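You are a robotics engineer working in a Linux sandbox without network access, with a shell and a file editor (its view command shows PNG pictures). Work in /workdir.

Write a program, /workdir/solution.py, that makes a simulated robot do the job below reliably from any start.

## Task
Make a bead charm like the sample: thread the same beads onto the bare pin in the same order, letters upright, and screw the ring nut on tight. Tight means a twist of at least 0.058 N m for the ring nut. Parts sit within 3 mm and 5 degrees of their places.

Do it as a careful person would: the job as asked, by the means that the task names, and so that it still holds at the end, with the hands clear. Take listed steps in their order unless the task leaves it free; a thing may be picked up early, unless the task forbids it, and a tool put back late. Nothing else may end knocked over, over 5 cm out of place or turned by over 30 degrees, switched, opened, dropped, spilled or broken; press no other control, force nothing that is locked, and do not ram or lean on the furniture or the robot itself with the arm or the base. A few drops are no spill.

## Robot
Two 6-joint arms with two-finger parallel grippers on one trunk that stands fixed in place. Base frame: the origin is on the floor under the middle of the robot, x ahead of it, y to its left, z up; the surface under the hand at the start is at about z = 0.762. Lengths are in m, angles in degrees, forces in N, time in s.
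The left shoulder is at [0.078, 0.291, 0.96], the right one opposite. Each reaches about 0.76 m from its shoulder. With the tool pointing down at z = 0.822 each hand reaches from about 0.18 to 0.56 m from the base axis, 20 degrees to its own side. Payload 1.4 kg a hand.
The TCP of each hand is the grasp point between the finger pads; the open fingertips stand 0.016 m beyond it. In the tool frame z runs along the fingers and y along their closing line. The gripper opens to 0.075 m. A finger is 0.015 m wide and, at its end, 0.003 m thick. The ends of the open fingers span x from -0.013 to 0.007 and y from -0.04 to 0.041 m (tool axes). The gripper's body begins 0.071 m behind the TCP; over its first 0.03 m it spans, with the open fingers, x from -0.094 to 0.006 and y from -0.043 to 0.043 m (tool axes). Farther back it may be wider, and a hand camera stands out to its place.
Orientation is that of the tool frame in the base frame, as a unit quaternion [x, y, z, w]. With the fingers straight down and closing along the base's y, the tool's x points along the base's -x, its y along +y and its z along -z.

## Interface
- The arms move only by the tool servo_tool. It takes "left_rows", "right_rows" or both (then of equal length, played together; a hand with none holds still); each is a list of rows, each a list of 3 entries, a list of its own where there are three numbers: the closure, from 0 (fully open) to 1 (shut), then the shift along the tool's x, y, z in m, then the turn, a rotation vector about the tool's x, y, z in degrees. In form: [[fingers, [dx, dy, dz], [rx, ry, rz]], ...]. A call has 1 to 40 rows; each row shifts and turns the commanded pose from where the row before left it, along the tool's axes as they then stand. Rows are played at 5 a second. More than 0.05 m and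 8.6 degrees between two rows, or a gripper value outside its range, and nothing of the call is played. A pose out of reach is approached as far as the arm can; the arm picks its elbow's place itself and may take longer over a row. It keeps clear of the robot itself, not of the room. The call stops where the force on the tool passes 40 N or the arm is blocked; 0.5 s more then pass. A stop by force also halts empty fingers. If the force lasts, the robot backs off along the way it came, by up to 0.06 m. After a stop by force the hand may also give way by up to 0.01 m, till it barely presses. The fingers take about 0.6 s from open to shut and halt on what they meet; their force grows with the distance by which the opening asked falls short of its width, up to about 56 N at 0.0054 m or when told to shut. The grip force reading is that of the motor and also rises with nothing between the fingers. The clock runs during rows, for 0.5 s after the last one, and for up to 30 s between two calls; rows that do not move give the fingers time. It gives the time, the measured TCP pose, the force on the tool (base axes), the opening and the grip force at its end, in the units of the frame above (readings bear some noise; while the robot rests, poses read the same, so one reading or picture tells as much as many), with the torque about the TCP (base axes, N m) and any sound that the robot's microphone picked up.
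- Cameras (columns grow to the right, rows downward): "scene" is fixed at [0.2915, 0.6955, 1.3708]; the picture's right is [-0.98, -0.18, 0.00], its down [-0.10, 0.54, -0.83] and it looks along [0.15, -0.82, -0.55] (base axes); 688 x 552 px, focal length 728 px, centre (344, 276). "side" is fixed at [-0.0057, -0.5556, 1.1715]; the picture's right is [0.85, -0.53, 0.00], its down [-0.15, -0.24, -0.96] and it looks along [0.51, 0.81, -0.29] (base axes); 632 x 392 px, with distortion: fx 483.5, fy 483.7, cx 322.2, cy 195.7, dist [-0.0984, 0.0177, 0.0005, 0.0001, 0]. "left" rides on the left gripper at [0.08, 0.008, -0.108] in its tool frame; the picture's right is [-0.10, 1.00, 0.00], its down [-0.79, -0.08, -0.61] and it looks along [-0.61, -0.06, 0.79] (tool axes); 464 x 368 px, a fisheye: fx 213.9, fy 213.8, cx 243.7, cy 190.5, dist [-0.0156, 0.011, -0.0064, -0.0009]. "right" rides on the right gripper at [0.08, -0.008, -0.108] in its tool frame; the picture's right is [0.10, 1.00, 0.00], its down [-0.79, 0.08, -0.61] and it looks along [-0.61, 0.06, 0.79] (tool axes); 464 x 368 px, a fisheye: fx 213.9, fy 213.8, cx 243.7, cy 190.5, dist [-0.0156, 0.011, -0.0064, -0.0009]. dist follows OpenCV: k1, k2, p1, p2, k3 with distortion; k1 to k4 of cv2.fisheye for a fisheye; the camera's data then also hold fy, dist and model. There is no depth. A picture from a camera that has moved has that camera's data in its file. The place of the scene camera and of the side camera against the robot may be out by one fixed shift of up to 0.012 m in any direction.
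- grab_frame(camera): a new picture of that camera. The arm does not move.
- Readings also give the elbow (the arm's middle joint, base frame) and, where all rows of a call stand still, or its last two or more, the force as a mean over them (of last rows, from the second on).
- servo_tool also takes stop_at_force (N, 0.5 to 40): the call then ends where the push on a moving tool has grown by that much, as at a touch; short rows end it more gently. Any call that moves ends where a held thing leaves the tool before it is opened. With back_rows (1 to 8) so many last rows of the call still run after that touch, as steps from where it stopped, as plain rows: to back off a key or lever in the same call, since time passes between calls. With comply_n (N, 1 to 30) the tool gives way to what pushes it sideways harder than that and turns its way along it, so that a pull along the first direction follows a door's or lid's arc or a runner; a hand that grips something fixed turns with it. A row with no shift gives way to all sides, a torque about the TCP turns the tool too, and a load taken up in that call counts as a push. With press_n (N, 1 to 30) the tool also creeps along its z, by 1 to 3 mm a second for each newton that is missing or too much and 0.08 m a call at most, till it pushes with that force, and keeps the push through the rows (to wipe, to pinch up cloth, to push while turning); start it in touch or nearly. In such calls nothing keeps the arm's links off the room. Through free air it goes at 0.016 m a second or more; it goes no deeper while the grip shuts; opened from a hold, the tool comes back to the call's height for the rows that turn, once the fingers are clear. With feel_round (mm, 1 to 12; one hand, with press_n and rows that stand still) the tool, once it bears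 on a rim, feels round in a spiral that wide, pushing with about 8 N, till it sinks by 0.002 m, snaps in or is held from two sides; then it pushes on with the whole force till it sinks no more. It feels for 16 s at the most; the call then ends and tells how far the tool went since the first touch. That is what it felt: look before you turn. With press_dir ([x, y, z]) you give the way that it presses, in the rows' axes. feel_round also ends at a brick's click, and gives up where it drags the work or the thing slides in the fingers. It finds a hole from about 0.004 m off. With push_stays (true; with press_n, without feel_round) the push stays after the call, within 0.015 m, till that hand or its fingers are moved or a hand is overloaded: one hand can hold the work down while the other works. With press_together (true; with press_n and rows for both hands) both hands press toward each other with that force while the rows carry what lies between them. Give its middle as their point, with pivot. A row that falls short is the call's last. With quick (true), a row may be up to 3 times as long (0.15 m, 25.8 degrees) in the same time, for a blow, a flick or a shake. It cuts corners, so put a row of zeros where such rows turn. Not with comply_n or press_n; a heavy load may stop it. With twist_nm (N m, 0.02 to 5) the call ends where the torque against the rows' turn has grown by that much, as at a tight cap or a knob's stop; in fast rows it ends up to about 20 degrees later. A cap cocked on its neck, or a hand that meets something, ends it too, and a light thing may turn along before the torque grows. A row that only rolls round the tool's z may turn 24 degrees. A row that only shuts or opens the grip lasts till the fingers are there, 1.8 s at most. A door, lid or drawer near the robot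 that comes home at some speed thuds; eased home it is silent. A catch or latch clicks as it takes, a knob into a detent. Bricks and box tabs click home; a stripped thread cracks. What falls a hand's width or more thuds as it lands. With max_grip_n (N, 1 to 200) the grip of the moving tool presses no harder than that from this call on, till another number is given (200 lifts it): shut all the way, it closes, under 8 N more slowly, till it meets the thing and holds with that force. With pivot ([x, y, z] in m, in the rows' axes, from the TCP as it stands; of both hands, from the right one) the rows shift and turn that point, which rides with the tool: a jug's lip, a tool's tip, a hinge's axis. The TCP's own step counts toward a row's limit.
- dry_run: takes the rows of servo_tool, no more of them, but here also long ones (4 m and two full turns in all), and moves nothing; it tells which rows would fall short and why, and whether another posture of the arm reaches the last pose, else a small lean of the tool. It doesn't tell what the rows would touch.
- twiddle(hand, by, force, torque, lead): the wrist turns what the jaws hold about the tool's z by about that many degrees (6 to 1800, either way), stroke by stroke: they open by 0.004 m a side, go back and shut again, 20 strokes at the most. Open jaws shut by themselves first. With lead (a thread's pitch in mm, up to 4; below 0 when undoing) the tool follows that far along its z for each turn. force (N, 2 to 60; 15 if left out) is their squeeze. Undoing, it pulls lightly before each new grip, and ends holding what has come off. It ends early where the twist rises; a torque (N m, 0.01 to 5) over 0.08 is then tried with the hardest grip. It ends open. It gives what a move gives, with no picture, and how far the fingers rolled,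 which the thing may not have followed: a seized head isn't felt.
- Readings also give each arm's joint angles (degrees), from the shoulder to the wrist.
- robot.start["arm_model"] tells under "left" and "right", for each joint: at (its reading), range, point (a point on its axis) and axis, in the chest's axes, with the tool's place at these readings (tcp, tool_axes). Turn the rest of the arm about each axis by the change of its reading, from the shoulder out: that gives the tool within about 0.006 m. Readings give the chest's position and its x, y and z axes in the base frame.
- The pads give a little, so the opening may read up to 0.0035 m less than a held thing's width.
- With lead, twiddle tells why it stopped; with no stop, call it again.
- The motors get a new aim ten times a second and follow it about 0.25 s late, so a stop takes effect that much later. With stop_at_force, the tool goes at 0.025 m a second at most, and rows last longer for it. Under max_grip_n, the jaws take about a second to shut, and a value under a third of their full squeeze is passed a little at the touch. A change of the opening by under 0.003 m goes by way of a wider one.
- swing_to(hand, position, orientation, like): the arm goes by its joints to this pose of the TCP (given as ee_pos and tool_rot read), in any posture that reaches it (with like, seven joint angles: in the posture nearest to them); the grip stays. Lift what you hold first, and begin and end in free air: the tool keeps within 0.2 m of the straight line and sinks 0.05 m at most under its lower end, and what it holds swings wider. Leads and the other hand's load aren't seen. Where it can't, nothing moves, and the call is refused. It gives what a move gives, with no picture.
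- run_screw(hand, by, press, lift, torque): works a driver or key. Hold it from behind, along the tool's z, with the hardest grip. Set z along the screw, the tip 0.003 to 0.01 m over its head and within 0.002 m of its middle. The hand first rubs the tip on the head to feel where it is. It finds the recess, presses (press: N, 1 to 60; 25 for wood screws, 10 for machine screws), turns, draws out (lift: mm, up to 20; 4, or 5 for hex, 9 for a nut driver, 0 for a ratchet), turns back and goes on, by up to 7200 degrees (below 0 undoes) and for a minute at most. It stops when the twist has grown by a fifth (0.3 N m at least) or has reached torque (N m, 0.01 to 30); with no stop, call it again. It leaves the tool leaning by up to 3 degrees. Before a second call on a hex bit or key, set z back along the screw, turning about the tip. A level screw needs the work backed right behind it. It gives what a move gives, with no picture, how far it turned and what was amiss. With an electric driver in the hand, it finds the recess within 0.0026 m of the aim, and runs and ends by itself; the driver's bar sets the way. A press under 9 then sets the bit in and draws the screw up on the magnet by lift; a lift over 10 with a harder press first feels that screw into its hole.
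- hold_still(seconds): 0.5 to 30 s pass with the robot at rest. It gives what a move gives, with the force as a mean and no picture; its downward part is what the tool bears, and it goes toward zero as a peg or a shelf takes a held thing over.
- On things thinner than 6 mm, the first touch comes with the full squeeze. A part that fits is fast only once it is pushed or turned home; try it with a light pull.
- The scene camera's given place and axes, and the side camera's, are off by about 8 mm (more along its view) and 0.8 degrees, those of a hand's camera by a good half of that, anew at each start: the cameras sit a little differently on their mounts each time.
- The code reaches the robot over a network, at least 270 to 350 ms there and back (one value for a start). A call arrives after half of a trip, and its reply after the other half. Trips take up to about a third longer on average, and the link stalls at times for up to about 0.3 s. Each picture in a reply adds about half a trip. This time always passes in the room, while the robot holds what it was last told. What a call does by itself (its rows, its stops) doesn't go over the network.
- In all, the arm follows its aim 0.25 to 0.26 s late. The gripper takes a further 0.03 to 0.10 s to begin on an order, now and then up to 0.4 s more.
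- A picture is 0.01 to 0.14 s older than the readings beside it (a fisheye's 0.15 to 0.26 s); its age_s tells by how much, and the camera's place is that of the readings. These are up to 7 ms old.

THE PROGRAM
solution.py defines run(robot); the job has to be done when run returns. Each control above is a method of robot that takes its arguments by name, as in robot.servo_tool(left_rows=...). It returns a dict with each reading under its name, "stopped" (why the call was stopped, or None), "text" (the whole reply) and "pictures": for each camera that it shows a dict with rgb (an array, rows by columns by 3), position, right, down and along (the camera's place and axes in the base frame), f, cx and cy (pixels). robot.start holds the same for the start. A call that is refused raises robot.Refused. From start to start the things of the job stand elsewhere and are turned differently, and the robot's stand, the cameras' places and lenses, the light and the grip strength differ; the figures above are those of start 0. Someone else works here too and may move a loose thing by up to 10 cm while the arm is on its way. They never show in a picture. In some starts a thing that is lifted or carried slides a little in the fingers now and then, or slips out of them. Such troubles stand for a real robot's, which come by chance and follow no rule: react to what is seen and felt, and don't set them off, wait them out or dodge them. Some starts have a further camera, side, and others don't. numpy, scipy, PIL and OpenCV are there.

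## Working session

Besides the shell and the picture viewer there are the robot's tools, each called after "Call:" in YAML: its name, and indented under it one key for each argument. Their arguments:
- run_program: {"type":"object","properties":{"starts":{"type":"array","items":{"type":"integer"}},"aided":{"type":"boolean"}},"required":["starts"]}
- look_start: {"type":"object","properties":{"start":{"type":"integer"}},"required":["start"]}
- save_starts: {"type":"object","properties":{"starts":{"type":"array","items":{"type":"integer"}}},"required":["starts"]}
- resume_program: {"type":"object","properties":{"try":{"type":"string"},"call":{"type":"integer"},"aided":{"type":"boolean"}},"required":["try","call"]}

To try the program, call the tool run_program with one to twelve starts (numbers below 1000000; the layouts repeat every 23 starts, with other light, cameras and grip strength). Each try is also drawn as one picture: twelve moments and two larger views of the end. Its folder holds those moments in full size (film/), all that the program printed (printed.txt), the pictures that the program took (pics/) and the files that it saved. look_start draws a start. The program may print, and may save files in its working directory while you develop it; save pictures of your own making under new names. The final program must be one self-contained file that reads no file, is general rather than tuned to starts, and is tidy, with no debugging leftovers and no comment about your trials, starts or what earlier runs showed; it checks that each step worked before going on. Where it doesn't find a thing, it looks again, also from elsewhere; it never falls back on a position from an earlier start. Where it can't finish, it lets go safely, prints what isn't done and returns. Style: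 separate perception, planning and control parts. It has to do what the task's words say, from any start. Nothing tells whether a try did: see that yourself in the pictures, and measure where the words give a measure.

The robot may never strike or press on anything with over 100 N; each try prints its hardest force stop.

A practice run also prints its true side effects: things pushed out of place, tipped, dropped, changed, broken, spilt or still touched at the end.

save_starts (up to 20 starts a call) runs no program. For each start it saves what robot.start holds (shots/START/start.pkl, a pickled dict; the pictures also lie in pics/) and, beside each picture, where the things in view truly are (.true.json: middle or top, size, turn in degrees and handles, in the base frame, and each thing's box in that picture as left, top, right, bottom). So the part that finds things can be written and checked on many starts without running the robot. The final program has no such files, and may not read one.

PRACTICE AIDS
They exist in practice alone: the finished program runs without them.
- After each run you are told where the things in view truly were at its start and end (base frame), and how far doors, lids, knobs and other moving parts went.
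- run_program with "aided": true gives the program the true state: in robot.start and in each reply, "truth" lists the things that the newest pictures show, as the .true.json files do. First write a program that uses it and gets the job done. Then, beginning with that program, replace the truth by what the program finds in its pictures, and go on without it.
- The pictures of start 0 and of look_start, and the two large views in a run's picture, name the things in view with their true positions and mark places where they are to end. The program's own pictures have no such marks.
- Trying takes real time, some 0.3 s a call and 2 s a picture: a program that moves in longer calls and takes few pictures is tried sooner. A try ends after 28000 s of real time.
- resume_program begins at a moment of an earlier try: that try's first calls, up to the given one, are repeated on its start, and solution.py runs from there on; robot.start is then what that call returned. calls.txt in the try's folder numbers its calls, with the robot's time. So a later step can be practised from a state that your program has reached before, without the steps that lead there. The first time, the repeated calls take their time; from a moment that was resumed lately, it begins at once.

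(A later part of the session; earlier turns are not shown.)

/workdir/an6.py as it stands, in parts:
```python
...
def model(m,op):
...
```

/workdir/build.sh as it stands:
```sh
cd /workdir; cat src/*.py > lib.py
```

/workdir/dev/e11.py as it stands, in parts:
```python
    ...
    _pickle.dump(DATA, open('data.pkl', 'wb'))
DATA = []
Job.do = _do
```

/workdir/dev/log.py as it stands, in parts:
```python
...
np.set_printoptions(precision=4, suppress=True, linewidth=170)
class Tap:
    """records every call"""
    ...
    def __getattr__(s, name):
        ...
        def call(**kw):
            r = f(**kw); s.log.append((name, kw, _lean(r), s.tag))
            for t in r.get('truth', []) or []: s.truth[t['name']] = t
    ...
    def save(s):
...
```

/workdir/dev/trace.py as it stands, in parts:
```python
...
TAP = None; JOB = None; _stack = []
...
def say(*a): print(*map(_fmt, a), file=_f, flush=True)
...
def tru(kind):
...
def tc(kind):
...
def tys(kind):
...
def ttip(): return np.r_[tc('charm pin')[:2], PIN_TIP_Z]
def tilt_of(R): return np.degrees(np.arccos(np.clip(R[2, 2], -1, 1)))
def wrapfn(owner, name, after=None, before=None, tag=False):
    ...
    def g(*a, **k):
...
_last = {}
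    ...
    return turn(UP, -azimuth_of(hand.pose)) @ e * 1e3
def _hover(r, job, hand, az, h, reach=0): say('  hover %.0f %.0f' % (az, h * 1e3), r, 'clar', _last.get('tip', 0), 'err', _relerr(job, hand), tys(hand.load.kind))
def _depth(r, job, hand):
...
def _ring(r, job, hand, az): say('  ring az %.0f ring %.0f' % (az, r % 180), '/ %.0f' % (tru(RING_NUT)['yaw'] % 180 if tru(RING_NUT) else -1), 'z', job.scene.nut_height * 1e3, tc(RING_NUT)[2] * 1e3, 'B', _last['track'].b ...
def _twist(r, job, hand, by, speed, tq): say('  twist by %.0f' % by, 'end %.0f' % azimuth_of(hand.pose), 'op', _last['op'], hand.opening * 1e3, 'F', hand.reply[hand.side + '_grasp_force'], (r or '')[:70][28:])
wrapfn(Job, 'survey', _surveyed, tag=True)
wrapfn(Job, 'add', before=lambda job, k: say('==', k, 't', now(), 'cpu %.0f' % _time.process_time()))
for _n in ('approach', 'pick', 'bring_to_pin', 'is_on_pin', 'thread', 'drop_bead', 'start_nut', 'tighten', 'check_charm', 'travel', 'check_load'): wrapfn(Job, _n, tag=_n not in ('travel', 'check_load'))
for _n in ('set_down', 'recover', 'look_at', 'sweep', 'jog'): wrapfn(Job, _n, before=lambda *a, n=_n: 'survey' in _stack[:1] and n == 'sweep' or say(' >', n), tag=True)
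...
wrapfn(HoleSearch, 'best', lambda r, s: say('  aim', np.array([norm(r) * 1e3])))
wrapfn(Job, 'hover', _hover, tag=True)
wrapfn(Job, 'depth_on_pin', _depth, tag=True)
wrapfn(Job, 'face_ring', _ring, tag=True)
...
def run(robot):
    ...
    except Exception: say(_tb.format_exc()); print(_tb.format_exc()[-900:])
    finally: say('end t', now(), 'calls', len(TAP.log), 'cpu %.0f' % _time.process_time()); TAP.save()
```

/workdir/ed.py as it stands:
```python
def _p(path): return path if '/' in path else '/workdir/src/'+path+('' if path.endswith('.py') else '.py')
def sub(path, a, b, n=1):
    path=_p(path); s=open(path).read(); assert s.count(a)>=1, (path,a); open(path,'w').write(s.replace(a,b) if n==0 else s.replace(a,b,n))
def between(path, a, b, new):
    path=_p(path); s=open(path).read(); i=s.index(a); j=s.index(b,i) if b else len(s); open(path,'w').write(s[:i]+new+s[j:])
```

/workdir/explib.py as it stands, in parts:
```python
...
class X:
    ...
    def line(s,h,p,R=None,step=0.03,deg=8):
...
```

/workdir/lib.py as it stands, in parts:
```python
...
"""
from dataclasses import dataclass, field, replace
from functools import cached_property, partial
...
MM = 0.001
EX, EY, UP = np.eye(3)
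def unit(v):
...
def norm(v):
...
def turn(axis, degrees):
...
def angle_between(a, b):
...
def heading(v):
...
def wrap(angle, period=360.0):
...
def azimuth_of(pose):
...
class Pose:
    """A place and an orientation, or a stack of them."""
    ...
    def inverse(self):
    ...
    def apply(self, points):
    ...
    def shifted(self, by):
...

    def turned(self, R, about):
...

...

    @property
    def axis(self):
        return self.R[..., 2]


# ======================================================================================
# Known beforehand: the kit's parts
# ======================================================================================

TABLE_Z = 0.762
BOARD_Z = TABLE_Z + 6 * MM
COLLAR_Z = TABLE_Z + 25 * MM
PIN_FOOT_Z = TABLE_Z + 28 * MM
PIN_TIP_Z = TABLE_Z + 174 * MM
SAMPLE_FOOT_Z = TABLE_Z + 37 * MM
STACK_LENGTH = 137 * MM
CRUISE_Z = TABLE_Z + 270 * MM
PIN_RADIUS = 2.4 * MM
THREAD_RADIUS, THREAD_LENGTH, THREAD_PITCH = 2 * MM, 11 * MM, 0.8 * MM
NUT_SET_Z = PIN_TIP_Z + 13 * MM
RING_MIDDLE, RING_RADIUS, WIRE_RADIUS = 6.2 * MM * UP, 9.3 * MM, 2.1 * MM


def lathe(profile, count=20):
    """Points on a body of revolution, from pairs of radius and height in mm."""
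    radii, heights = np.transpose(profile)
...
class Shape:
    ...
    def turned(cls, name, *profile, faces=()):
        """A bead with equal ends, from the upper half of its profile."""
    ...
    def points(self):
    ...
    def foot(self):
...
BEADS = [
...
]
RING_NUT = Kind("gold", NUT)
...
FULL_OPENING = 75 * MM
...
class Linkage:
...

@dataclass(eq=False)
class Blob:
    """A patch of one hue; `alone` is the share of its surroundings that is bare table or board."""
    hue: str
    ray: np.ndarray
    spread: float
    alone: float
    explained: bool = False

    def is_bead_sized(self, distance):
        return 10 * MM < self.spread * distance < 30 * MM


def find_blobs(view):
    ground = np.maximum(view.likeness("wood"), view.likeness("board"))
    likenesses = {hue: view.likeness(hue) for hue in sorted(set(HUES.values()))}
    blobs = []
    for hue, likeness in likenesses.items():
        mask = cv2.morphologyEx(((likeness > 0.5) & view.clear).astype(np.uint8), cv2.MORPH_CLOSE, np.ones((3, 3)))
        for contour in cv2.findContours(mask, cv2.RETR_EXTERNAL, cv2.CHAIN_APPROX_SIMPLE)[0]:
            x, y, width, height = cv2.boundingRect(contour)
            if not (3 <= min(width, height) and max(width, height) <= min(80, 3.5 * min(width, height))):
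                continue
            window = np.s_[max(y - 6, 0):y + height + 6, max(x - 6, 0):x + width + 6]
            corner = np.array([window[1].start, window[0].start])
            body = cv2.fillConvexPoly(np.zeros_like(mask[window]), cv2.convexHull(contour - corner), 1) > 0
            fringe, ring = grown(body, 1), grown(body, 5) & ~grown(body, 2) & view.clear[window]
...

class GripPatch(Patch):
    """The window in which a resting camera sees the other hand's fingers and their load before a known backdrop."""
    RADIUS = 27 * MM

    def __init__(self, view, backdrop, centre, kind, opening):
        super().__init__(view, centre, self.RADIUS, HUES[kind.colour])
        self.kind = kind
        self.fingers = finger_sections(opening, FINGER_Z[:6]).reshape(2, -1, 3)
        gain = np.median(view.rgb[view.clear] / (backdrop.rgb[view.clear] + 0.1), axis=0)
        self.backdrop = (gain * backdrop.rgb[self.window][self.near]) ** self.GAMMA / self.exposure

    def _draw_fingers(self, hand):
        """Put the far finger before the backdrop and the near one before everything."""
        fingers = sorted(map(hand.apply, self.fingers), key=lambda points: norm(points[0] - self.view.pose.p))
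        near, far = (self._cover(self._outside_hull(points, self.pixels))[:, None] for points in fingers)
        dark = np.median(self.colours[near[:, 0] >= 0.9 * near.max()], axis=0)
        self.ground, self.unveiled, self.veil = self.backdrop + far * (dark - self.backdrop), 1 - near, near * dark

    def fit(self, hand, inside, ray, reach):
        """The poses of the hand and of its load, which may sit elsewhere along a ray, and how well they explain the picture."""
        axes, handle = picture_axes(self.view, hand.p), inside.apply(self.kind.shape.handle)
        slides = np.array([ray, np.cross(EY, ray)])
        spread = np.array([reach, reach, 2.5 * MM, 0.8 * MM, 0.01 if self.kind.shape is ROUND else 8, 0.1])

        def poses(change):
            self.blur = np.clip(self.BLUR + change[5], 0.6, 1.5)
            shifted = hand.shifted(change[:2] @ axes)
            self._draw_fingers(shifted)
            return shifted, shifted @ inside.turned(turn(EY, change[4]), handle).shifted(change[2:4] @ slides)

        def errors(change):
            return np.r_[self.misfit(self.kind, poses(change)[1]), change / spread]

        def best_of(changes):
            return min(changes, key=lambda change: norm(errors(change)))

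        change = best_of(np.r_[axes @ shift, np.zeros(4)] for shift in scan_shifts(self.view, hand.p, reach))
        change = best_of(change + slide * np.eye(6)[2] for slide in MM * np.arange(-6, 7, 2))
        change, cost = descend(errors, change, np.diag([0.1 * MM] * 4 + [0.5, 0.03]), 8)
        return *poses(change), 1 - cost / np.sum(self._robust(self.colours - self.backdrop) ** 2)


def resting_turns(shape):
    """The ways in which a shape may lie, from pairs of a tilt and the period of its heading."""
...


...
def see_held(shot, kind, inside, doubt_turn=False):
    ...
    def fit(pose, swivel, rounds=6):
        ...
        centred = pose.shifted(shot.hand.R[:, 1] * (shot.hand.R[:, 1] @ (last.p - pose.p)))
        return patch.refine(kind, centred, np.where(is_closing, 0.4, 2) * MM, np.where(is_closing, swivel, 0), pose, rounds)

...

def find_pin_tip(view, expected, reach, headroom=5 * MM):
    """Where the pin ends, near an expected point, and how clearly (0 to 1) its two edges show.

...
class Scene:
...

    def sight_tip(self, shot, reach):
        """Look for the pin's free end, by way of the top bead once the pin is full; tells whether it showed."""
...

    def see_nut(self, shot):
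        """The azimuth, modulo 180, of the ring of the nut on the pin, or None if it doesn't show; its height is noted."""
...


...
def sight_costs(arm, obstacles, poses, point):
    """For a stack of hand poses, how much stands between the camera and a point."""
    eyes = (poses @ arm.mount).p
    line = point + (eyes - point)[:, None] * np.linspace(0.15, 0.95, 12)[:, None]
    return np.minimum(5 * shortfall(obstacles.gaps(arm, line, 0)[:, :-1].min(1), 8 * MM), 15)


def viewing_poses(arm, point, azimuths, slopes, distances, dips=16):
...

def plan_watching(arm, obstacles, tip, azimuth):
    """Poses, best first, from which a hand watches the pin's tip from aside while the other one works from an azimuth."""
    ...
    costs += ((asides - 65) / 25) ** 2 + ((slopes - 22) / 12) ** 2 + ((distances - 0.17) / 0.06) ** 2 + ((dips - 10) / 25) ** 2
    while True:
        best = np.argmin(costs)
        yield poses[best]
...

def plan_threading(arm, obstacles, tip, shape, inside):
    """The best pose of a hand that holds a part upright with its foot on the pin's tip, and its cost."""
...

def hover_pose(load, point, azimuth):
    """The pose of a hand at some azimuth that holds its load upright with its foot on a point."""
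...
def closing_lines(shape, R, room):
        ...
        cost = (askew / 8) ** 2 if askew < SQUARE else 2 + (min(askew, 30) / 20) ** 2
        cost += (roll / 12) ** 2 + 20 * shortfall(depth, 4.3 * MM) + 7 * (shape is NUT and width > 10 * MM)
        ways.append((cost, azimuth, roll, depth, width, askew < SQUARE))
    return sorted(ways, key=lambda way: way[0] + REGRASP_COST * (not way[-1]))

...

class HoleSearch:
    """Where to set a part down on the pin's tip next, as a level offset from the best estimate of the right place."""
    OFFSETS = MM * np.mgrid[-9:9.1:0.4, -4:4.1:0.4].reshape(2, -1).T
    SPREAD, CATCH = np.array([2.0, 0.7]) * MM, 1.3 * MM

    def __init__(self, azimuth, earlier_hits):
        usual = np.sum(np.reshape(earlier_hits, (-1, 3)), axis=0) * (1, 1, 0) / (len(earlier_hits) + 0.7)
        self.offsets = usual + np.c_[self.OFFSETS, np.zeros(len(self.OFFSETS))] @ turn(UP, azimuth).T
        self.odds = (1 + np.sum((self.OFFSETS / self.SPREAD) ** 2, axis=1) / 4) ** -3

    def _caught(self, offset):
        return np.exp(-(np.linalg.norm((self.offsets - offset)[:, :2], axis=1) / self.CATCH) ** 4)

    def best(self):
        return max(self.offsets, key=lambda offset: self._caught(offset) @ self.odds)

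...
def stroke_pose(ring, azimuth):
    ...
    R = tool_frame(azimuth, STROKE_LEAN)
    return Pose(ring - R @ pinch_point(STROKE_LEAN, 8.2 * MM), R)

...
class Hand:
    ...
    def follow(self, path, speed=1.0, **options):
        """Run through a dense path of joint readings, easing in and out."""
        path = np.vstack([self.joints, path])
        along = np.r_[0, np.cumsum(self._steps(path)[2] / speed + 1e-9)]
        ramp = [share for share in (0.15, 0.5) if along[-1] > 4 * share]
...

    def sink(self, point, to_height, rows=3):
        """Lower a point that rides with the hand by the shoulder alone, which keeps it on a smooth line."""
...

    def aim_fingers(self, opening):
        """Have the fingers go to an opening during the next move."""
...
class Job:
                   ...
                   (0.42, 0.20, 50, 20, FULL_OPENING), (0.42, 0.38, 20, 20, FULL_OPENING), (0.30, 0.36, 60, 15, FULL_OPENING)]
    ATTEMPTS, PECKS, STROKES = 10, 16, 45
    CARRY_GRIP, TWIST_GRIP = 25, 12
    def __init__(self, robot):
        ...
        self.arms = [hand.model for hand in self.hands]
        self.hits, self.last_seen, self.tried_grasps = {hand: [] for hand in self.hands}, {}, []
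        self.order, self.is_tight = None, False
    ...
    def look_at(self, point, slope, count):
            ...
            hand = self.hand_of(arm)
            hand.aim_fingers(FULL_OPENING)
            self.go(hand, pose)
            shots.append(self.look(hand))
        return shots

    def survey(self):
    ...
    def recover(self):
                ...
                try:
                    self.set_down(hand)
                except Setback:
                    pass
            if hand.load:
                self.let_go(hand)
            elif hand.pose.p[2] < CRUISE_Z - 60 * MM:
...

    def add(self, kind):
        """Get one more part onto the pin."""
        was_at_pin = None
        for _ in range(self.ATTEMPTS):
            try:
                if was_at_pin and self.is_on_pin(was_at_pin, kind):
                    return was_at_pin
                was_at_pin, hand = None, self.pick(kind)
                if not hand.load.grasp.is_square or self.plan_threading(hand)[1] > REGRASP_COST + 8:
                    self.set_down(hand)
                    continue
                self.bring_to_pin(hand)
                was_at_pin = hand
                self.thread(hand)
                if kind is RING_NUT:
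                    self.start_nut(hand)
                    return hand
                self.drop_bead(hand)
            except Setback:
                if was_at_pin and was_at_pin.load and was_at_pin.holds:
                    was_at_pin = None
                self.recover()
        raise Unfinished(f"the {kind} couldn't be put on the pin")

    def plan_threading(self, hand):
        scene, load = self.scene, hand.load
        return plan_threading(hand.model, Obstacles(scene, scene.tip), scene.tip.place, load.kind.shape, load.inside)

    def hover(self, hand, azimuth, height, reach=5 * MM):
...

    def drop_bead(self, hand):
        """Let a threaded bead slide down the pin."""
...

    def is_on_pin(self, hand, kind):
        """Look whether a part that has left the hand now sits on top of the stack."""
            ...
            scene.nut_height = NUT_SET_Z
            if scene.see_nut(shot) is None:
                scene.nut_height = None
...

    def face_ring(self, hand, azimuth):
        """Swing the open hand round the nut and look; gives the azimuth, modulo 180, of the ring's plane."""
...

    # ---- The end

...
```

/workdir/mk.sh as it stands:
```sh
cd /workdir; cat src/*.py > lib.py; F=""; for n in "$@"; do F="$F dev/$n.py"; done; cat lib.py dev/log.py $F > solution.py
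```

```bash
cd /workdir && cat > /tmp/p.py <<'EOF'
from ed import *
# --- perception
between('24_match', 'class GripPatch', 'def resting_turns', '''class GripPatch(Patch):
    """The window in which a resting camera sees the other hand's fingers and their load before a known backdrop."""
    RADIUS = 27 * MM

    def __init__(self, view, backdrop, centre, kind, opening):
        super().__init__(view, centre, self.RADIUS, HUES[kind.colour])
        self.kind = kind
        self.fingers = (finger_sections(opening, FINGER_Z[:6]) + np.array([0.7, 0.7, -0.5])[:, None, None] * MM * EX).reshape(2, -1, 3)
        gain = np.median(view.rgb[view.clear] / (backdrop.rgb[view.clear] + 0.1), axis=0)
        self.backdrop = (gain * backdrop.rgb[self.window][self.near]) ** self.GAMMA / self.exposure

    def _draw_fingers(self, hand):
        """Put the far finger before the backdrop and the near one before everything."""
        fingers = sorted(map(hand.apply, self.fingers), key=lambda points: norm(points[0] - self.view.pose.p))
        near, far = (self._cover(self._outside_hull(points, self.pixels))[:, None] for points in fingers)
        dark = np.median(self.colours[near[:, 0] >= 0.9 * near.max()], axis=0)
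        self.ground, self.unveiled, self.veil = self.backdrop + far * (dark - self.backdrop), 1 - near, near * dark

    def fit(self, hand, inside, ray, reach):
        """The load's pose in the picture and in the hand, where it may have swivelled or sit elsewhere along a ray."""
        axes, handle = picture_axes(self.view, hand.p), inside.apply(self.kind.shape.handle)
        spread = np.array([reach, reach, 2.5 * MM, 0.7 * MM, 0.1, 15])
        steps = np.diag([0.1 * MM] * 4 + [0.03, 0.5])

        def held(change):
            return inside.turned(turn(EY, change[5]), handle).shifted(change[2] * ray)

        def drawn(change):
            self.blur, shifted = np.clip(self.BLUR + change[4], 0.6, 1.5), hand.shifted(change[:2] @ axes)
            self._draw_fingers(shifted)
            return shifted @ held(change).shifted(change[3] * np.cross(EY, ray))

        def errors(change):
            return np.r_[self.misfit(self.kind, drawn(change)), change / spread]

        def best_of(changes):
            return min(changes, key=lambda change: norm(errors(change)))

        change = best_of(np.r_[axes @ shift, np.zeros(4)] for shift in scan_shifts(self.view, hand.p, reach))
        change, cost = descend(errors, best_of(change + slide * steps[2] for slide in range(-60, 61, 20)), steps[:5], 8)
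        swivelled, swivelled_cost = descend(errors, change, steps, 6)
        if abs(swivelled[5]) > 6 and swivelled_cost < 0.7 * cost and self.kind.shape is not ROUND:
            change = swivelled
        return drawn(change), held(change)


''')
sub('24_match', '''        return patch.refine(kind, centred, np.where(is_closing, 0.4, 2) * MM, np.where(is_closing, swivel, 0), pose, rounds)''',
 '''        return patch.refine(kind, centred, np.where(is_closing, 0.4, 2) * MM, swivel * (is_closing | shape.is_round), pose, rounds)''')
sub('24_match', '''def find_pin_tip(''', '''@dataclass(eq=False)
class Watch:
    """A resting camera's picture of the bare pin, where it shows the tip, and where the tip is for the working hand."""
    backdrop: View
    tip: np.ndarray
    knows_height: bool
    aim: np.ndarray

    def measure(self, view, shot, seen_tip, kind, inside):
        """Renew the aim from this camera's view and from the working hand's shot; gives the load's pose in that hand."""
        view.pose, hand = self.backdrop.pose, shot.hand.shifted(self.tip - self.aim)
        patch = GripPatch(view, self.backdrop, hand.apply(inside.p), kind, shot.view.opening)
        load, inside = patch.fit(hand, inside, unit((inside.p - shot.arm.mount.p) * (1, 0, 1)), 11 * MM)
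        middle = shot.hand.apply(inside.p)
        (right, down), (own_right, own_down) = picture_axes(view, self.tip), picture_axes(shot.view, self.aim)
        watched, seen = load.p - self.tip, middle - seen_tip
        right, own_right = (unit(np.cross(UP, np.cross(*axes))) for axes in ((right, down), (own_right, own_down)))
        third, height = (down, down @ watched) if self.knows_height else (own_down, own_down @ seen)
        gap = np.linalg.solve([right, own_right, third], [right @ watched, own_right @ seen, height])
        if not self.knows_height:
            self.tip, self.knows_height = load.p - gap, True
        self.aim = middle - gap
        return inside


def find_pin_tip(''')
between('32_chart', '    def sight_tip', '    def see_nut', '''    @property
    def is_full(self):
        return bool(self.stack) and self.stack_top[2] > PIN_TIP_Z - 18 * MM

    def see_tip(self, view, expected, reach):
        """Where the pin's free end shows near a point, by way of the top bead once the pin is full, or None."""
        if not self.is_full:
            point, clarity = find_pin_tip(view, expected, reach)
            return point if clarity > 0.65 else None
        top = self.stack[-1]
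        middle = expected + self.stack_top + top.shape.foot - self.tip.place
        turns = turn(UP, (0,) if top.shape.is_round else (0, 22, 45, 68))
        match = track(view, top, Pose(middle), reach, 1 if top.shape.is_round else 8, turns)
        return on_sight_line(view, match.pose.p, middle, 1) + expected - middle if match.belief > 0.35 else None

    def sight_tip(self, shot, reach):
        """Note where a shot shows the pin's tip; tells whether it does."""
        point = self.see_tip(shot.view, self.tip.place, reach)
        shot.sightings.pop(self.tip, None)
        if point is not None:
            seen = shot.view.pose.inverse().apply(point)
            shot.sight(self.tip, seen, 0.002 * norm(seen))
        return point is not None

''')
between('32_chart', '    def see_nut', None, '''    def see_nut(self, shot, azimuths):
        """The azimuth, near one of some, of the ring of the nut on the pin, or None if it doesn't show; its height is noted."""
        middle = np.r_[self.tip.place[:2], self.nut_height]
        match = track(shot.view, RING_NUT, Pose(middle, turn(UP, azimuths[0])), 4 * MM, 6, turn(UP, azimuths - azimuths[0]))
        if match.belief < 0.25:
            return None
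        self.nut_height += 0.6 * (on_sight_line(shot.view, match.pose.p, middle, np.array([1, 1, 10]))[2] - self.nut_height)
        return heading(match.pose.R[:, 0])


''')
# --- planning
sub('40_plan', 'def plan_watching(arm, obstacles, tip, azimuth):', 'def plan_watching(arm, obstacles, tip, azimuth, sample_foot):')
sub('40_plan', '''    while True:
        best = np.argmin(costs)''', '''    eyes = (poses @ arm.mount).p
    to_tip, to_sample = unit((tip - eyes) * (1, 1, 0)), unit((sample_foot - eyes) * (1, 1, 0))
    costs += 4 * np.exp(-(np.degrees(np.linalg.norm(to_tip - to_sample, axis=1)) / 5) ** 4)
    while True:
        best = np.argmin(costs)''')
sub('40_plan', '''        cost += (roll / 12) ** 2 + 20 * shortfall(depth, 4.3 * MM) + 7 * (shape is NUT and width > 10 * MM)
        ways.append((cost, azimuth, roll, depth, width, askew < SQUARE))''', '''        cost += (roll / 12) ** 2 + 20 * shortfall(depth, 4.3 * MM)
        is_edge_on = shape is NUT and width > 10 * MM
        ways.append((cost + 3 * is_edge_on, azimuth, roll, depth, width, askew < SQUARE and not is_edge_on))''')
between('40_plan', 'class HoleSearch', '    def _caught', '''class HoleSearch:
    """Where to set a part down on the pin's tip next, as a level offset from the best estimate of the right place."""
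    OFFSETS = MM * np.mgrid[-4:4.1:0.25, -4:4.1:0.25, 0:1].reshape(3, -1).T
    SPREAD = 0.6 * MM

    def __init__(self, shape):
        self.catch = (0.8 if shape is NUT else 1.3) * MM
        self.odds = (1 + np.sum((self.OFFSETS / self.SPREAD) ** 2, axis=1) / 4) ** -2.5

''')
sub('40_plan', 'np.linalg.norm((self.offsets - offset)[:, :2], axis=1) / self.CATCH', 'np.linalg.norm((self.OFFSETS - offset)[:, :2], axis=1) / self.catch')
sub('40_plan', 'return max(self.offsets, key', 'return max(self.OFFSETS, key')
sub('40_plan', 'pinch_point(STROKE_LEAN, 8.2 * MM)', 'pinch_point(STROKE_LEAN, 6 * MM)')
# --- control
sub('50_control', '        path = np.vstack([self.joints, path])\n', '        path = np.vstack([self.joints, np.clip(path, *(Linkage.LIMITS + (1.5, -1.5)).T)])\n')
between('50_control', '    def sink', '    def aim_fingers', '''    def rise(self, by):
        """Raise or lower the hand by the shoulder alone, which keeps it on a smooth line."""
        angle = np.degrees(by / norm((self.pose.p - self.linkage.base)[:2]))
        return self.step_joints(-angle * np.eye(6)[1], 3)

''')
# --- job
sub('60_job', 'self.hits, self.last_seen, self.tried_grasps = {hand: [] for hand in self.hands}, {}, []', 'self.last_seen, self.tried_grasps = {}, []')
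sub('60_job', '''            hand.aim_fingers(FULL_OPENING)
            self.go(hand, pose)
            shots.append(self.look(hand))
        return shots''', '''            hand.aim_fingers(FULL_OPENING)
            with suppress(Setback):
                self.go(hand, pose)
                shots.append(self.look(hand))
        return shots''')
sub('00_head', 'from dataclasses', 'from contextlib import suppress\nfrom dataclasses')
sub('60_job', '''                try:
                    self.set_down(hand)
                except Setback:
                    pass
''', '''                with suppress(Setback):
                    self.set_down(hand)
''')
between('60_job', '    def add(self, kind)', '    def plan_threading', '''    def add(self, kind):
        """Get one more part onto the pin; gives the hand that did it."""
        was_at_pin, visits = None, 0
        for _ in range(self.ATTEMPTS):
            try:
                if was_at_pin and self.is_on_pin(was_at_pin, kind):
                    return was_at_pin
                was_at_pin, hand = None, self.pick(kind)
                if not hand.load.grasp.is_square or self.plan_threading(hand)[1] > REGRASP_COST + 8:
                    self.set_down(hand)
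                    continue
                self.go(hand, self.plan_threading(hand)[0].shifted(45 * MM * UP))
                self.check_load(hand)
                was_at_pin, visits = hand, visits + 1
                watch = self.post_watch(hand, visits - 1)
                self.thread(hand, watch)
                if kind is RING_NUT:
                    self.start_nut(hand)
                    return hand
                if self.drop_bead(hand, watch):
                    return hand
            except Setback:
                if was_at_pin and was_at_pin.load and was_at_pin.holds:
                    was_at_pin = None
                self.recover()
        raise Unfinished(f"the {kind} couldn't be put on the pin")

''')
between('60_job', '    def hover', '    def jog', '''    def post_watch(self, hand, skip):
        """Put the other hand where its camera sees the pin's tip from aside, passing over so many of the best places."""
        scene, watcher = self.scene, self.other(hand)
        watcher.aim_fingers(FULL_OPENING)
        poses = plan_watching(watcher.model, self.obstacles(), scene.tip.place, azimuth_of(hand.pose), scene.sample)
        for pose in islice(poses, skip, skip + 4):
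            self.travel(watcher, watcher.model.joints(pose))
            view = self.look(watcher).view
            tip = scene.see_tip(view, scene.tip.place, 7 * MM)
            if tip is not None:
                return Watch(view, tip, scene.is_full, scene.tip.place)
        raise Setback("the pin's tip doesn't show from aside")

    def settle_on_pin(self, hand, shot, reach):
        """Correct a hand's pose by where its shot shows the pin's tip; tells whether it does."""
        shows = self.scene.sight_tip(shot, reach)
        self.scene.gauge.adjust([shot], (20, 8, 4))
        hand.play = shot.play
        return shows

    def hover(self, hand, watch):
        """Hold the load upright a little over the pin's tip, where both cameras see both, and take aim."""
        scene, load, azimuth = self.scene, hand.load, azimuth_of(hand.pose)
        for _ in range(4):
            self.heed(hand.move(hover_pose(load, scene.tip.place + 16 * MM * UP, azimuth), speed=0.6))
            shot = self.check_load(hand)
            scene.take_in([shot])
            if not self.settle_on_pin(hand, shot, 9 * MM) or hand.pose.apply(load.foot)[2] < PIN_TIP_Z + 11 * MM:
                continue
            watch.aim = scene.tip.place
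            self.measure(hand, watch, shot)
            shot.sight(scene.tip, shot.view.pose.inverse().apply(watch.aim), 0.3 * MM, 0.7 * MM)
            scene.gauge.adjust([shot], (20, 8, 4))
            hand.play, watch.aim = shot.play, scene.tip.place
            if angle_between(hand.pose.R @ load.inside.axis, UP) < 4:
                return
        raise Setback("no clear view of the pin's tip")

    def measure(self, hand, watch, shot=None):
        """Where the load's foot is against the pin's tip."""
        load, shot = hand.load, shot or self.check_load(hand)
        tip = self.scene.see_tip(shot.view, watch.aim, 5 * MM)
        load.inside = watch.measure(self.other(hand).shoot().view, shot, watch.aim if tip is None else tip, load.kind, load.inside)
        return hand.pose.apply(load.foot) - watch.aim

    def line_up(self, hand, watch, offset):
        """Bring the load's foot to an offset from the pin's tip; gives the offset reached."""
        for slack in (0.5, 0.6, 0.8, 1):
            hand.nudge(hand.load.foot, watch.aim + offset, 0.4 * MM, 1.5 * MM)
            gap = self.measure(hand, watch)
            if norm((gap - offset)[:2]) < slack * MM:
                break
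        return gap

    def thread(self, hand, watch):
        """Set the load down on the pin's tip, a little elsewhere each time, until the pin goes into its hole."""
        shape = hand.load.kind.shape
        search = HoleSearch(shape)
        self.hover(hand, watch)
        for _ in range(self.PECKS):
            above = self.line_up(hand, watch, search.best() + 5 * MM * UP)
            hand.rise(-above[2] - 8 * MM)
            gap = self.measure(hand, watch)
            if shape is not NUT and gap[2] < -2.5 * MM:
                hand.rise(-gap[2] - THREAD_LENGTH - 3 * MM)
                gap = self.measure(hand, watch)
            if gap[2] < -(2 if shape is NUT else 6) * MM and norm(gap[:2]) < 7 * MM:
                return
            search.missed((above + gap) / 2)
            hand.rise(7 * MM - gap[2])
            if angle_between(hand.pose.R @ hand.load.inside.axis, UP) > 8:
                self.hover(hand, watch)
        raise Setback("the pin doesn't go into the hole")

''')
between('60_job', '    def drop_bead', '    def is_on_pin', '''    def drop_bead(self, hand, watch):
        """Let a threaded bead slide down the pin; tells whether it is seen to have done so."""
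        scene, kind = self.scene, hand.load.kind
        hand.set_fingers(hand.load.grasp.opening)
        for jogs_left in range(self.JOGS, -1, -1):
            own, aside = hand.shoot().view, self.other(hand).shoot().view
            hanging = stack_evidence([own], kind, watch.aim - THREAD_LENGTH * UP)
            is_down = stack_evidence([aside], kind, scene.stack_top) > max(hanging, 0.1)
            if is_down or not jogs_left:
                break
            self.jog(hand, kind.shape.width)
        self.last_seen[kind] = np.r_[watch.aim[:2], Scene.BEAD_Z]
        self.let_go(hand)
        return is_down

''')
sub('60_job', 'ATTEMPTS, PECKS, STROKES = 10, 16, 45', 'ATTEMPTS, PECKS, JOGS, STROKES = 10, 12, 5, 45')
sub('60_job', 'if scene.see_nut(shot) is None:', 'if scene.see_nut(shot, np.arange(0, 180, 20)) is None:')
between('60_job', '    def face_ring', '    # ---- The end', '''    def face_ring(self, hand, azimuth, guess, doubt):
        """Swing the open hand round the nut and look; gives the azimuth of the ring's plane, within `doubt` of a guess."""
        hand.follow(hand.model.joints(stroke_pose(self.ring(), np.linspace(azimuth_of(hand.pose), azimuth, 30))))
        shot = self.look(hand)
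        self.settle_on_pin(hand, shot, 5 * MM)
        ring = self.scene.see_nut(shot, guess + np.arange(-doubt, doubt + 1, 15))
        return ring if doubt and ring is not None else guess

    def tighten(self, hand):
        """Turn the nut stroke by stroke, until it sits on the beads and twice stands up to the twist."""
        low, high = plan_strokes(hand.model, Obstacles(self.scene, self.scene.tip), self.ring())
        ring, wary, refusals, misses = self.face_ring(hand, (low + high) / 2, azimuth_of(hand.pose), 90), 0, 0, 0
        for _ in range(self.STROKES):
            lag = (ring - high + 15) % 180 - 15
            start = high if lag < 60 or (lag < 100 and not wary) else high + lag - 180
            if abs(azimuth_of(hand.pose) - start) > 8:
                self.face_ring(hand, start, ring, 0)
            hand.nudge(np.zeros(3), stroke_pose(self.ring(), azimuth_of(hand.pose)).p, 1.2 * MM, 1.5 * MM)
            hand.set_fingers(0, rows=5, max_grip_n=self.TWIST_GRIP)
            gripping, start = hand.opening > 2 * MM, azimuth_of(hand.pose)
            stopped = self.twist(hand, min(start - low, 40 if wary else 180), 0.25 if wary else 0.6, 0.2 if wary else 0.15)
            end, pried = azimuth_of(hand.pose), np.degrees(np.arcsin(np.clip((hand.opening - 3.5 * MM) / (17 * MM), 0, 1)))
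            hand.set_fingers(STROKE_OPENING, rows=3)
            before, ring = ring, self.face_ring(hand, high, end + pried, 90 if not gripping else 30 * (pried > 8))
            advance = (before - ring + 30) % 180 - 30
            balked = "torque" in (stopped or "") or wrap(advance - (start - end), 180) < -25
            refusals = refusals + 1 if gripping and wary and balked and advance < 25 else 0
            wary, misses = 3 if balked else max(wary - 1, 0), 0 if gripping else misses + 1
            self.is_tight = refusals >= 2 and self.scene.nut_height + NUT.foot[2] < self.scene.stack_top[2] + 2.5 * MM
            if self.is_tight or misses > 2:
                break
        hand.rise(50 * MM)
        if not self.is_tight:
            raise Unfinished("the nut didn't come tight")

''')
EOF
python3 /tmp/p.py; sh build.sh; python3 -c "import lib"; for r in 21 19 13 1; do sh nb.sh 022_start$r | cut -c1-420 | head -14; done
```

```text
#### 022_start21
 < read btEKAMwp 0.20> <survey t 41.10 tip 1.6,-15.8 btEKAMwp things 14 missing []>
black disc: R30/35/c0.0 R30/35/c0.1 [-0.1,-0.3,0.9] 1/0 [-0.4,-0.4,2.8] 4/5 7/9 7/9 s-0.95 s0.65
teal barrel: R40/35/c0.0 unseen [-0.4,-0.4,1.6] 5/6 10/11 s-0.95 s0.17
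green letter: L-9/35/c15.3 < gone> L-5/30/c6.1(B0.43) < gone> L17/40/c88.7(B0.38) < gone> L19/35/c73.4(B0.35) <!! travel Setback stopped in row 4 (left hand): the arm was blocked; the commanded pose is now the measured one> < > recover> L9/40/c82.6(B0.35) < gone> < > look_at> < > sweep> < > sweep> L12/40*/c21.8 L10/40*/c22.3 < > set_down> L-15/35/c0.0 L-45/35/c5.5 L-45/35/c0.1 [-3.8,-0.3,2.9] -1/0 [-3.0,0.2,3.3] -1/0
yellow letter: R125/40/c2.1 unseen [0.5,-0.4,0.1] 6/6 10/10 s-0.95 s0.57
orange letter: L-39/35/c0.0 L-37/35/c0.1 [-3.9,-0.3,1.1] -1/0 [-3.9,0.6,2.5] -1/0 [-4.6,0.3,-0.4] -1/-3 [-3.1,0.1,1.7] 0/0 [-4.0,0.4,3.0] -1/0 [-3.7,1.4,0.5] 1/0 [-3.3,1.1,3.0] 1/4 [-3.9,1.4,4.1] 5/9 12/16 s-0.79 s0.65
pink letter: L-14/35/c0.1 L-15/35/c0.1 [-1.3,0.1,0.1] 0/0 [-0.2,0.9,1.5] 0/0 [-1.4,-0.4,-0.7] 2/0 [-0.8,0.1,1.2] 0/0 [-0.8,0.6,4.1] 0/2 [-0.7,0.8,0.3] 9/11 9/11 9/11 s-0.82 s0.71
white disc: R20/35/c0.0 < gone> R30/35/c0.0(B0.42) R30/35/c0.0 [-0.4,0.3,2.9] -1/-1 [0.4,-0.2,4.4] -3/0 [-0.2,-1.3,2.0] 9/10 s-0.47 s0.70
purple round: R50/35/c0.0 [0.9,-0.2,1.0] 1/0 [0.7,0.3,3.4] -1/0 [0.5,-0.4,1.9] -4/-4 [0.7,-0.5,0.2] 3/4 6/6 11/11 s-0.09 s0.71
ring nut: L-32/40/c1.0 L-27/40/c1.3 [-8.4,0.8,5.9] -4/0 [-8.3,1.0,6.4] -4/0 [-9.2,0.8,8.2] -4/0 [-7.0,1.3,5.4] -5/0 [-9.4,0.4,8.1] -3/0 [-7.2,-0.1,5.5] -4/0 [-6.6,0.6,5.7] -5/0 [-9.5,0.3,8.5] -4/0 [-7.2,0.6,6.2] -6/0 [-9.1,1.5,7.9] -4/0 [-8.5,0.9,7.3] -3/0 [-6.8,1.1,5.1] -5/0 [-7.5,1.3,7.3] -7/0 [-8.5,1.4,8.1] -2/0 [-6.3,1.1,5.5] -4/0 [-9.0,1.1,7.7] -3/0 <!! thread Setback the pin doesn't go into the hole> < > recove
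#### 022_start19
 < read btEKAMwp 0.11> <survey t 39.70 tip -8.7,-9.4 btEKAMwp things 15 missing []>
black disc: R10/35/c0.2 R10/35/c0.0 [-2.7,-0.1,0.6] 0/0 [-2.5,-0.3,3.9] -1/0 [-2.3,0.0,3.9] 6/9 12/15 s-0.95 s0.61
teal barrel: R20/45/c1.6 R20/45/c2.3 [-0.4,-0.8,0.9] 6/8 9/11 s-0.95 s0.35
green letter: R-2/35/c0.0 R0/35/c0.2 [-1.7,-0.1,1.1] 6/7 9/10 9/10 s-0.95 s0.57
yellow letter: R102/40/c0.3 R102/40/c0.9 unseen [-1.4,-0.2,1.3] 0/0 [-2.0,-0.2,3.5] -1/0 [-1.8,-0.8,1.7] 4/5 7/8 10/11 s-0.95 s0.50
orange letter: L-8/35/c0.1 L-7/35/c0.1 unseen [-4.4,0.2,2.3] -1/0 [-5.0,0.6,4.5] -2/0 [-5.4,0.3,4.6] -2/0 [-4.8,0.5,3.8] -1/0 [-4.4,0.1,4.3] 6/10 13/17 s-0.86 s0.47
pink letter: R74/-5r-20*/c32.7 R77/-10r-20*/c43.7 <!! pick Setback the fingers can't get down to the pink letter bead> < > recover> L67/-15r-20*/c44.9 L74/-15r-20*/c46.4 <!! pick Setback the fingers can't get down to the pink letter bead> < > recover> R65/-15r-20*/c51.5 R65/-15r-20*/c54.8 <!! check_load Setback the pink letter bead isn't held as it should be> < > recover> < > look_at> < > sweep> < > sweep> R89/35/c2.
white disc: L-10/35/c5.5 L-10/35/c0.3 <!! check_load Setback the white disc bead isn't held as it should be> < > recover> L-28/35/c112.5(B0.46) L-29/35/c10.4 FOLLOW-FAIL <!! check_load Setback the white disc bead isn't held as it should be> < > recover> R38/35/c47.1(B0.44) < gone> < > look_at> L10/40/c1.4(B0.44) L10/40/c1.4 <!! check_load Setback the white disc bead isn't held as it should be> < > recover> < > look_a
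purple round: R40/35/c0.0 [0.3,0.2,1.5] 0/0 [0.2,-0.5,4.3] 4/6 8/10 8/10 s0.09 < > jog> s0.01 s0.73
ring nut: R-19/30r10/c6.9 R-13/30r10/c9.4 <!! check_load Setback the ring nut isn't held as it should be> < > recover> < > look_at> <  ROUTE 1 14.3,6.3,10.4> R67/35/c7.3(B0.48) R72/35/c8.0 [-2.6,-0.5,3.2] -1/0 [-2.5,-0.7,3.9] -1/0 [-3.1,-0.4,-0.0] -2/0 [-3.0,-0.3,4.0] -1/0 [-2.9,-0.8,3.6] -1/0 [-3.5,0.1,3.2] -1/0 [-2.8,-0.9,3.9] -1/0 [-3.3,-0.5,3.4] -1/0 [-2.4,-0.9,3.4] -1/0 [-3.3,-0.8,4.0] -1/0 [-2.8,-0.1,3.6] -1/0 
#### 022_start13
 < read btEKAMwp 0.13> <survey t 38.80 tip -18.6,-17.6 btEKAMwp things 13 missing []>
black disc: R20/35/c0.1 R20/35/c0.0 [0.1,-0.4,-0.1] 3/2 13/12 s-0.95 s0.66
teal barrel: R80/45/c26.2 R80/45r10/c29.3 unseen [-0.1,-0.7,0.7] unseen 6/7 unseen 10/11 s-0.95 s0.44
green letter: R49/35/c0.0 R46/35/c0.1 unseen [0.5,0.5,0.7] 6/5 11/10 s-0.95 s0.56
yellow letter: L-5/35/c0.0 L-3/35/c0.1 [-1.4,0.2,0.7] 0/0 [-1.9,0.8,2.0] 0/0 [-1.4,0.2,1.8] 4/4 10/11 s-0.95 s0.62
orange letter: L-11/40/c1.2 < gone> L-21/35/c0.1(B0.43) < gone> R71/40/c0.3(B0.41) < gone> < > look_at> < > sweep> < > sweep> R-14/40/c1.0 < gone> < > look_at> < > sweep> < > sweep> L-2/35/c3.2 L-10/35/c5.7 [-3.4,-0.3,1.1] 0/0 [-3.0,0.5,3.5] -1/0 [-3.3,0.7,2.5] 2/4 [-2.2,0.5,4.6] 5/9 8/12 11/15 s-0.72 s0.52
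pink letter: R-18/35/c0.1 R-20/35/c0.2 [-0.9,0.4,0.3] 7/7 11/11 s-0.88 s0.69
white disc: L-10/35/c0.0 [-0.9,-0.6,1.0] 4/5 9/10 s-0.45 s0.74
purple round: L-69/35r-10/c2.4 L-70/35r-10/c2.4 [-0.9,0.9,0.3] 0/0 [0.1,0.8,2.3] 0/0 [-0.6,-0.1,-0.1] 1/3 [1.9,0.2,4.0] -3/0 [0.8,0.6,2.7] -1/0 [-0.4,0.9,1.7] -1/0 [1.2,1.0,3.8] 0/3 [0.9,0.3,5.7] -4/0 [1.3,0.1,4.6] -3/0 [0.9,0.6,4.5] -3/0 [2.2,0.7,3.9] -2/0 [-0.2,0.1,3.3] -1/0 [-0.0,0.9,1.7] -1/0 [0.4,0.5,3.1] -1/0 [0.1,0.0,1.5] 0/0 [0.0,0.8,4.8] 2/6 <!! thread Setback the pin doesn't go into the hole> < > recover> <
ring nut: R57/35r-10/c9.3 R55/35r-10/c9.3 unseen unseen [-0.1,-0.5,1.0] 0/0 unseen [0.1,-1.0,0.8] unseen 0/0 unseen [-0.3,-1.4,0.9] unseen 0/0 unseen [0.5,-0.7,1.5] unseen 0/0 unseen [-0.6,-0.8,0.8] unseen 0/0 unseen [-0.0,-1.7,1.1] unseen 0/0 unseen [0.2,-1.1,1.0] unseen 0/0 unseen [0.4,-0.8,0.5] unseen 0/0 unseen [0.5,-0.9,1.7] unseen 0/0 unseen [-0.2,-0.5,1.9] unseen 0/0 [0.7,-0.4,1.5] unseen 0/0 [0.3,-0.4,1.4] un
#### 022_start1
 < read btEKAMwp 0.17> <survey t 39.10 tip -6.8,2.6 btEKAMwp things 15 missing []>
black disc: L-50/10/c31.8 L-50/10/c31.0 < > set_down> L-44/35/c0.1 L-41/35/c0.3 [-0.6,-0.3,1.2] 6/7 9/10 10/11 s-0.80 s0.48
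teal barrel: L-20/35/c0.0 L-20/35/c0.1 [-3.2,0.3,1.6] 0/0 [-3.5,1.1,0.7] 0/0 [-3.8,0.5,1.6] 6/8 10/13 s-0.95 s0.17
green letter: R19/35/c0.0 R22/35/c0.2 [-0.3,-0.4,0.8] 0/0 [-0.6,-0.0,-1.3] 3/0 3/0 4/0 [-0.4,-0.0,0.8] 0/0 [-2.6,-0.2,0.7] 5/6 12/12 s-0.95 s0.54
yellow letter: R56/35/c0.0 R56/35/c0.1 <  TOUCH 7.40> [0.9,-0.3,-0.9] 0/0 [1.7,0.2,-1.7] 3/0 3/0 4/0 [2.8,-0.1,-1.5] 3/1 13/11 s-0.96 s0.47
orange letter: R75/35/c0.0 R77/35/c0.1 [-1.1,-0.3,0.6] 5/5 10/10 s-0.68 s0.48
pink letter: R30/35r10/c2.3 R27/35r10/c2.4 slid(-1.8,-0.4,-2.1,a0,t10) [-4.9,0.3,2.7] 0/0 [-5.0,-0.6,3.6] -1/0 [-4.7,0.4,3.1] -1/0 [-4.9,-0.0,3.6] -1/0 [-5.0,-0.3,2.1] -1/0 [-4.4,-0.5,4.8] -2/0 [-5.0,-0.3,3.7] -1/0 [-4.5,-1.0,2.7] 0/0 [-5.1,-0.5,3.1] 4/6 9/11 s0.52 s-0.88 < > look_at> s-0.78 L-29/40/c2.0 < gone> L43/35/c2.6(B0.28) < gone> < > look_at> < > sweep> < > sweep> L-9/40/c5.9 < gone> L-46/35/c2.4(B0.26) < go
```

```bash
cd /workdir && cat > /tmp/p.py <<'EOF'
from ed import *
T = 'dev/trace.py'
between(T, 'def _hover(', 'def _twist', '''DATA = []
def npics(): return sum(len(e[2].get('pictures', {})) for e in TAP.log[1:])
def _pose(P): return (P.p.copy(), P.R.copy())
def _premeasure(w, view, shot, seen, kind, inside):
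    DATA.append(dict(kind=(BEADS + [RING_NUT]).index(kind), pic=npics() - 1, back=_last['back'], wcam=_pose(w.backdrop.pose), hcam=_pose(shot.view.pose), hand=_pose(shot.hand), mount=_pose(shot.arm.mount), wmount=_pose(_last['wmount']),
        inside=_pose(inside), tip=w.tip.copy(), aim=w.aim.copy(), knows=w.knows_height, seen=seen.copy(), lost=seen is w.aim, opening=shot.view.opening, truth=tru(kind), pin=tru('charm pin')))
wrapfn(Watch, 'measure', before=_premeasure)
def _measure(r, job, hand, watch, shot=None):
    k = hand.load.kind; Z = turn(UP, -azimuth_of(hand.pose)); d = DATA[-1]; ins = hand.load.inside
    true = tc(k) + hand.pose.R @ ins.R @ k.shape.foot - ttip()
    say('   gap', _stack[-1][:4], Z @ r * 1e3, 'err', Z @ (r - true) * 1e3, 'slide %.1f swiv %.0f' % (norm(ins.p - d['inside'][0]) * 1e3, angle_between(ins.axis, d['inside'][1][:, 2])), 't%.0f' % tilt_of(hand.pose.R @ ins.R), tys(k), 'pin t%.0f' % tru('charm pin')['tilt'], 'LOST' * d['lost'], 'n', len(TAP.log))
def _posted(w, job, hand, skip):
    _last.update(back=npics() - 1, wmount=job.other(hand).model.mount); v = w.backdrop.pose.p - w.tip
    say('  watch d %.0f aside %.0f' % (norm(v) * 1e3, wrap(heading(-v) - azimuth_of(hand.pose))), 'off', (w.tip - job.scene.tip.place) * 1e3, 'clar', _last.get('tip', 0))
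def _ring(r, job, hand, az, guess, doubt): say('  ring az %.0f guess %.0f+-%.0f ring %.0f' % (az, guess % 180, doubt, r % 180), '/ %.0f' % (tru(RING_NUT)['yaw'] % 180 if tru(RING_NUT) else -1), 'z', job.scene.nut_height * 1e3, tc(RING_NUT)[2] * 1e3, 'B', _last['track'].belief)
''')
sub(T, "'bring_to_pin', ", "'line_up', 'hover', ")
sub(T, "wrapfn(Job, 'hover', _hover, tag=True)\nwrapfn(Job, 'depth_on_pin', _depth, tag=True)", "wrapfn(Job, 'measure', _measure)\nwrapfn(Job, 'post_watch', _posted, tag=True)")
sub(T, "TAP.save()", "TAP.save(); _pickle.dump(DATA, open('data.pkl', 'wb'))")
sub('dev/log.py', "            r = f(**kw);", "            if len(s.log) > CAP: raise RuntimeError('call cap')\n            r = f(**kw);")
sub('dev/log.py', "class Tap:", "CAP = 950\nclass Tap:")
EOF
python3 /tmp/p.py; cat > nb.sh <<'EOF'
# brief notes: one line per part
for r in "$@"; do echo "#### $r"; awk '
/^==/{if(l)print l; l=$2" "$3":"; next}
/^ plan/{p=" "$2$4"/"$6"/c"$10; if($NF<0.5)p=p"(B"$NF")"; if(p!=lp)l=l p; lp=p; next}
/^  follow False/{l=l" FOLLOW-FAIL"; next}
/^  held/{if($2=="UNSEEN")l=l" unseen"; else {split($2,a,","); if(a[1]^2+a[3]^2>4||$4>3)l=l" slid("$2",a"$4","$8")"}; next}
/^   gap/{if($9>0)l=l" SWIV"$9; if($2=="line"){n++; e=$5}; if($2=="thre"){split($3,g,","); split($5,f,","); if(n)l=l" "n"["e"]"; n=0; l=l" "int(-g[3]+.5)"/"int(f[3]-g[3]+.5)}; next}
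/^  stack/{l=l" s"$2; next}
/^  ring|^  twist|^  follow|^ range|^  watch|^  aim/{next}
{l=l" <"$0">"}
END{print l}' runs/$r/notes.txt; done
EOF
sh mk.sh trace; python3 -c "import solution"; rm -f notes.txt; df -h . | tail -1; du -sh runs
```

```text
/dev/vda        252G  2.4G   79G   3% /
780M	runs
```

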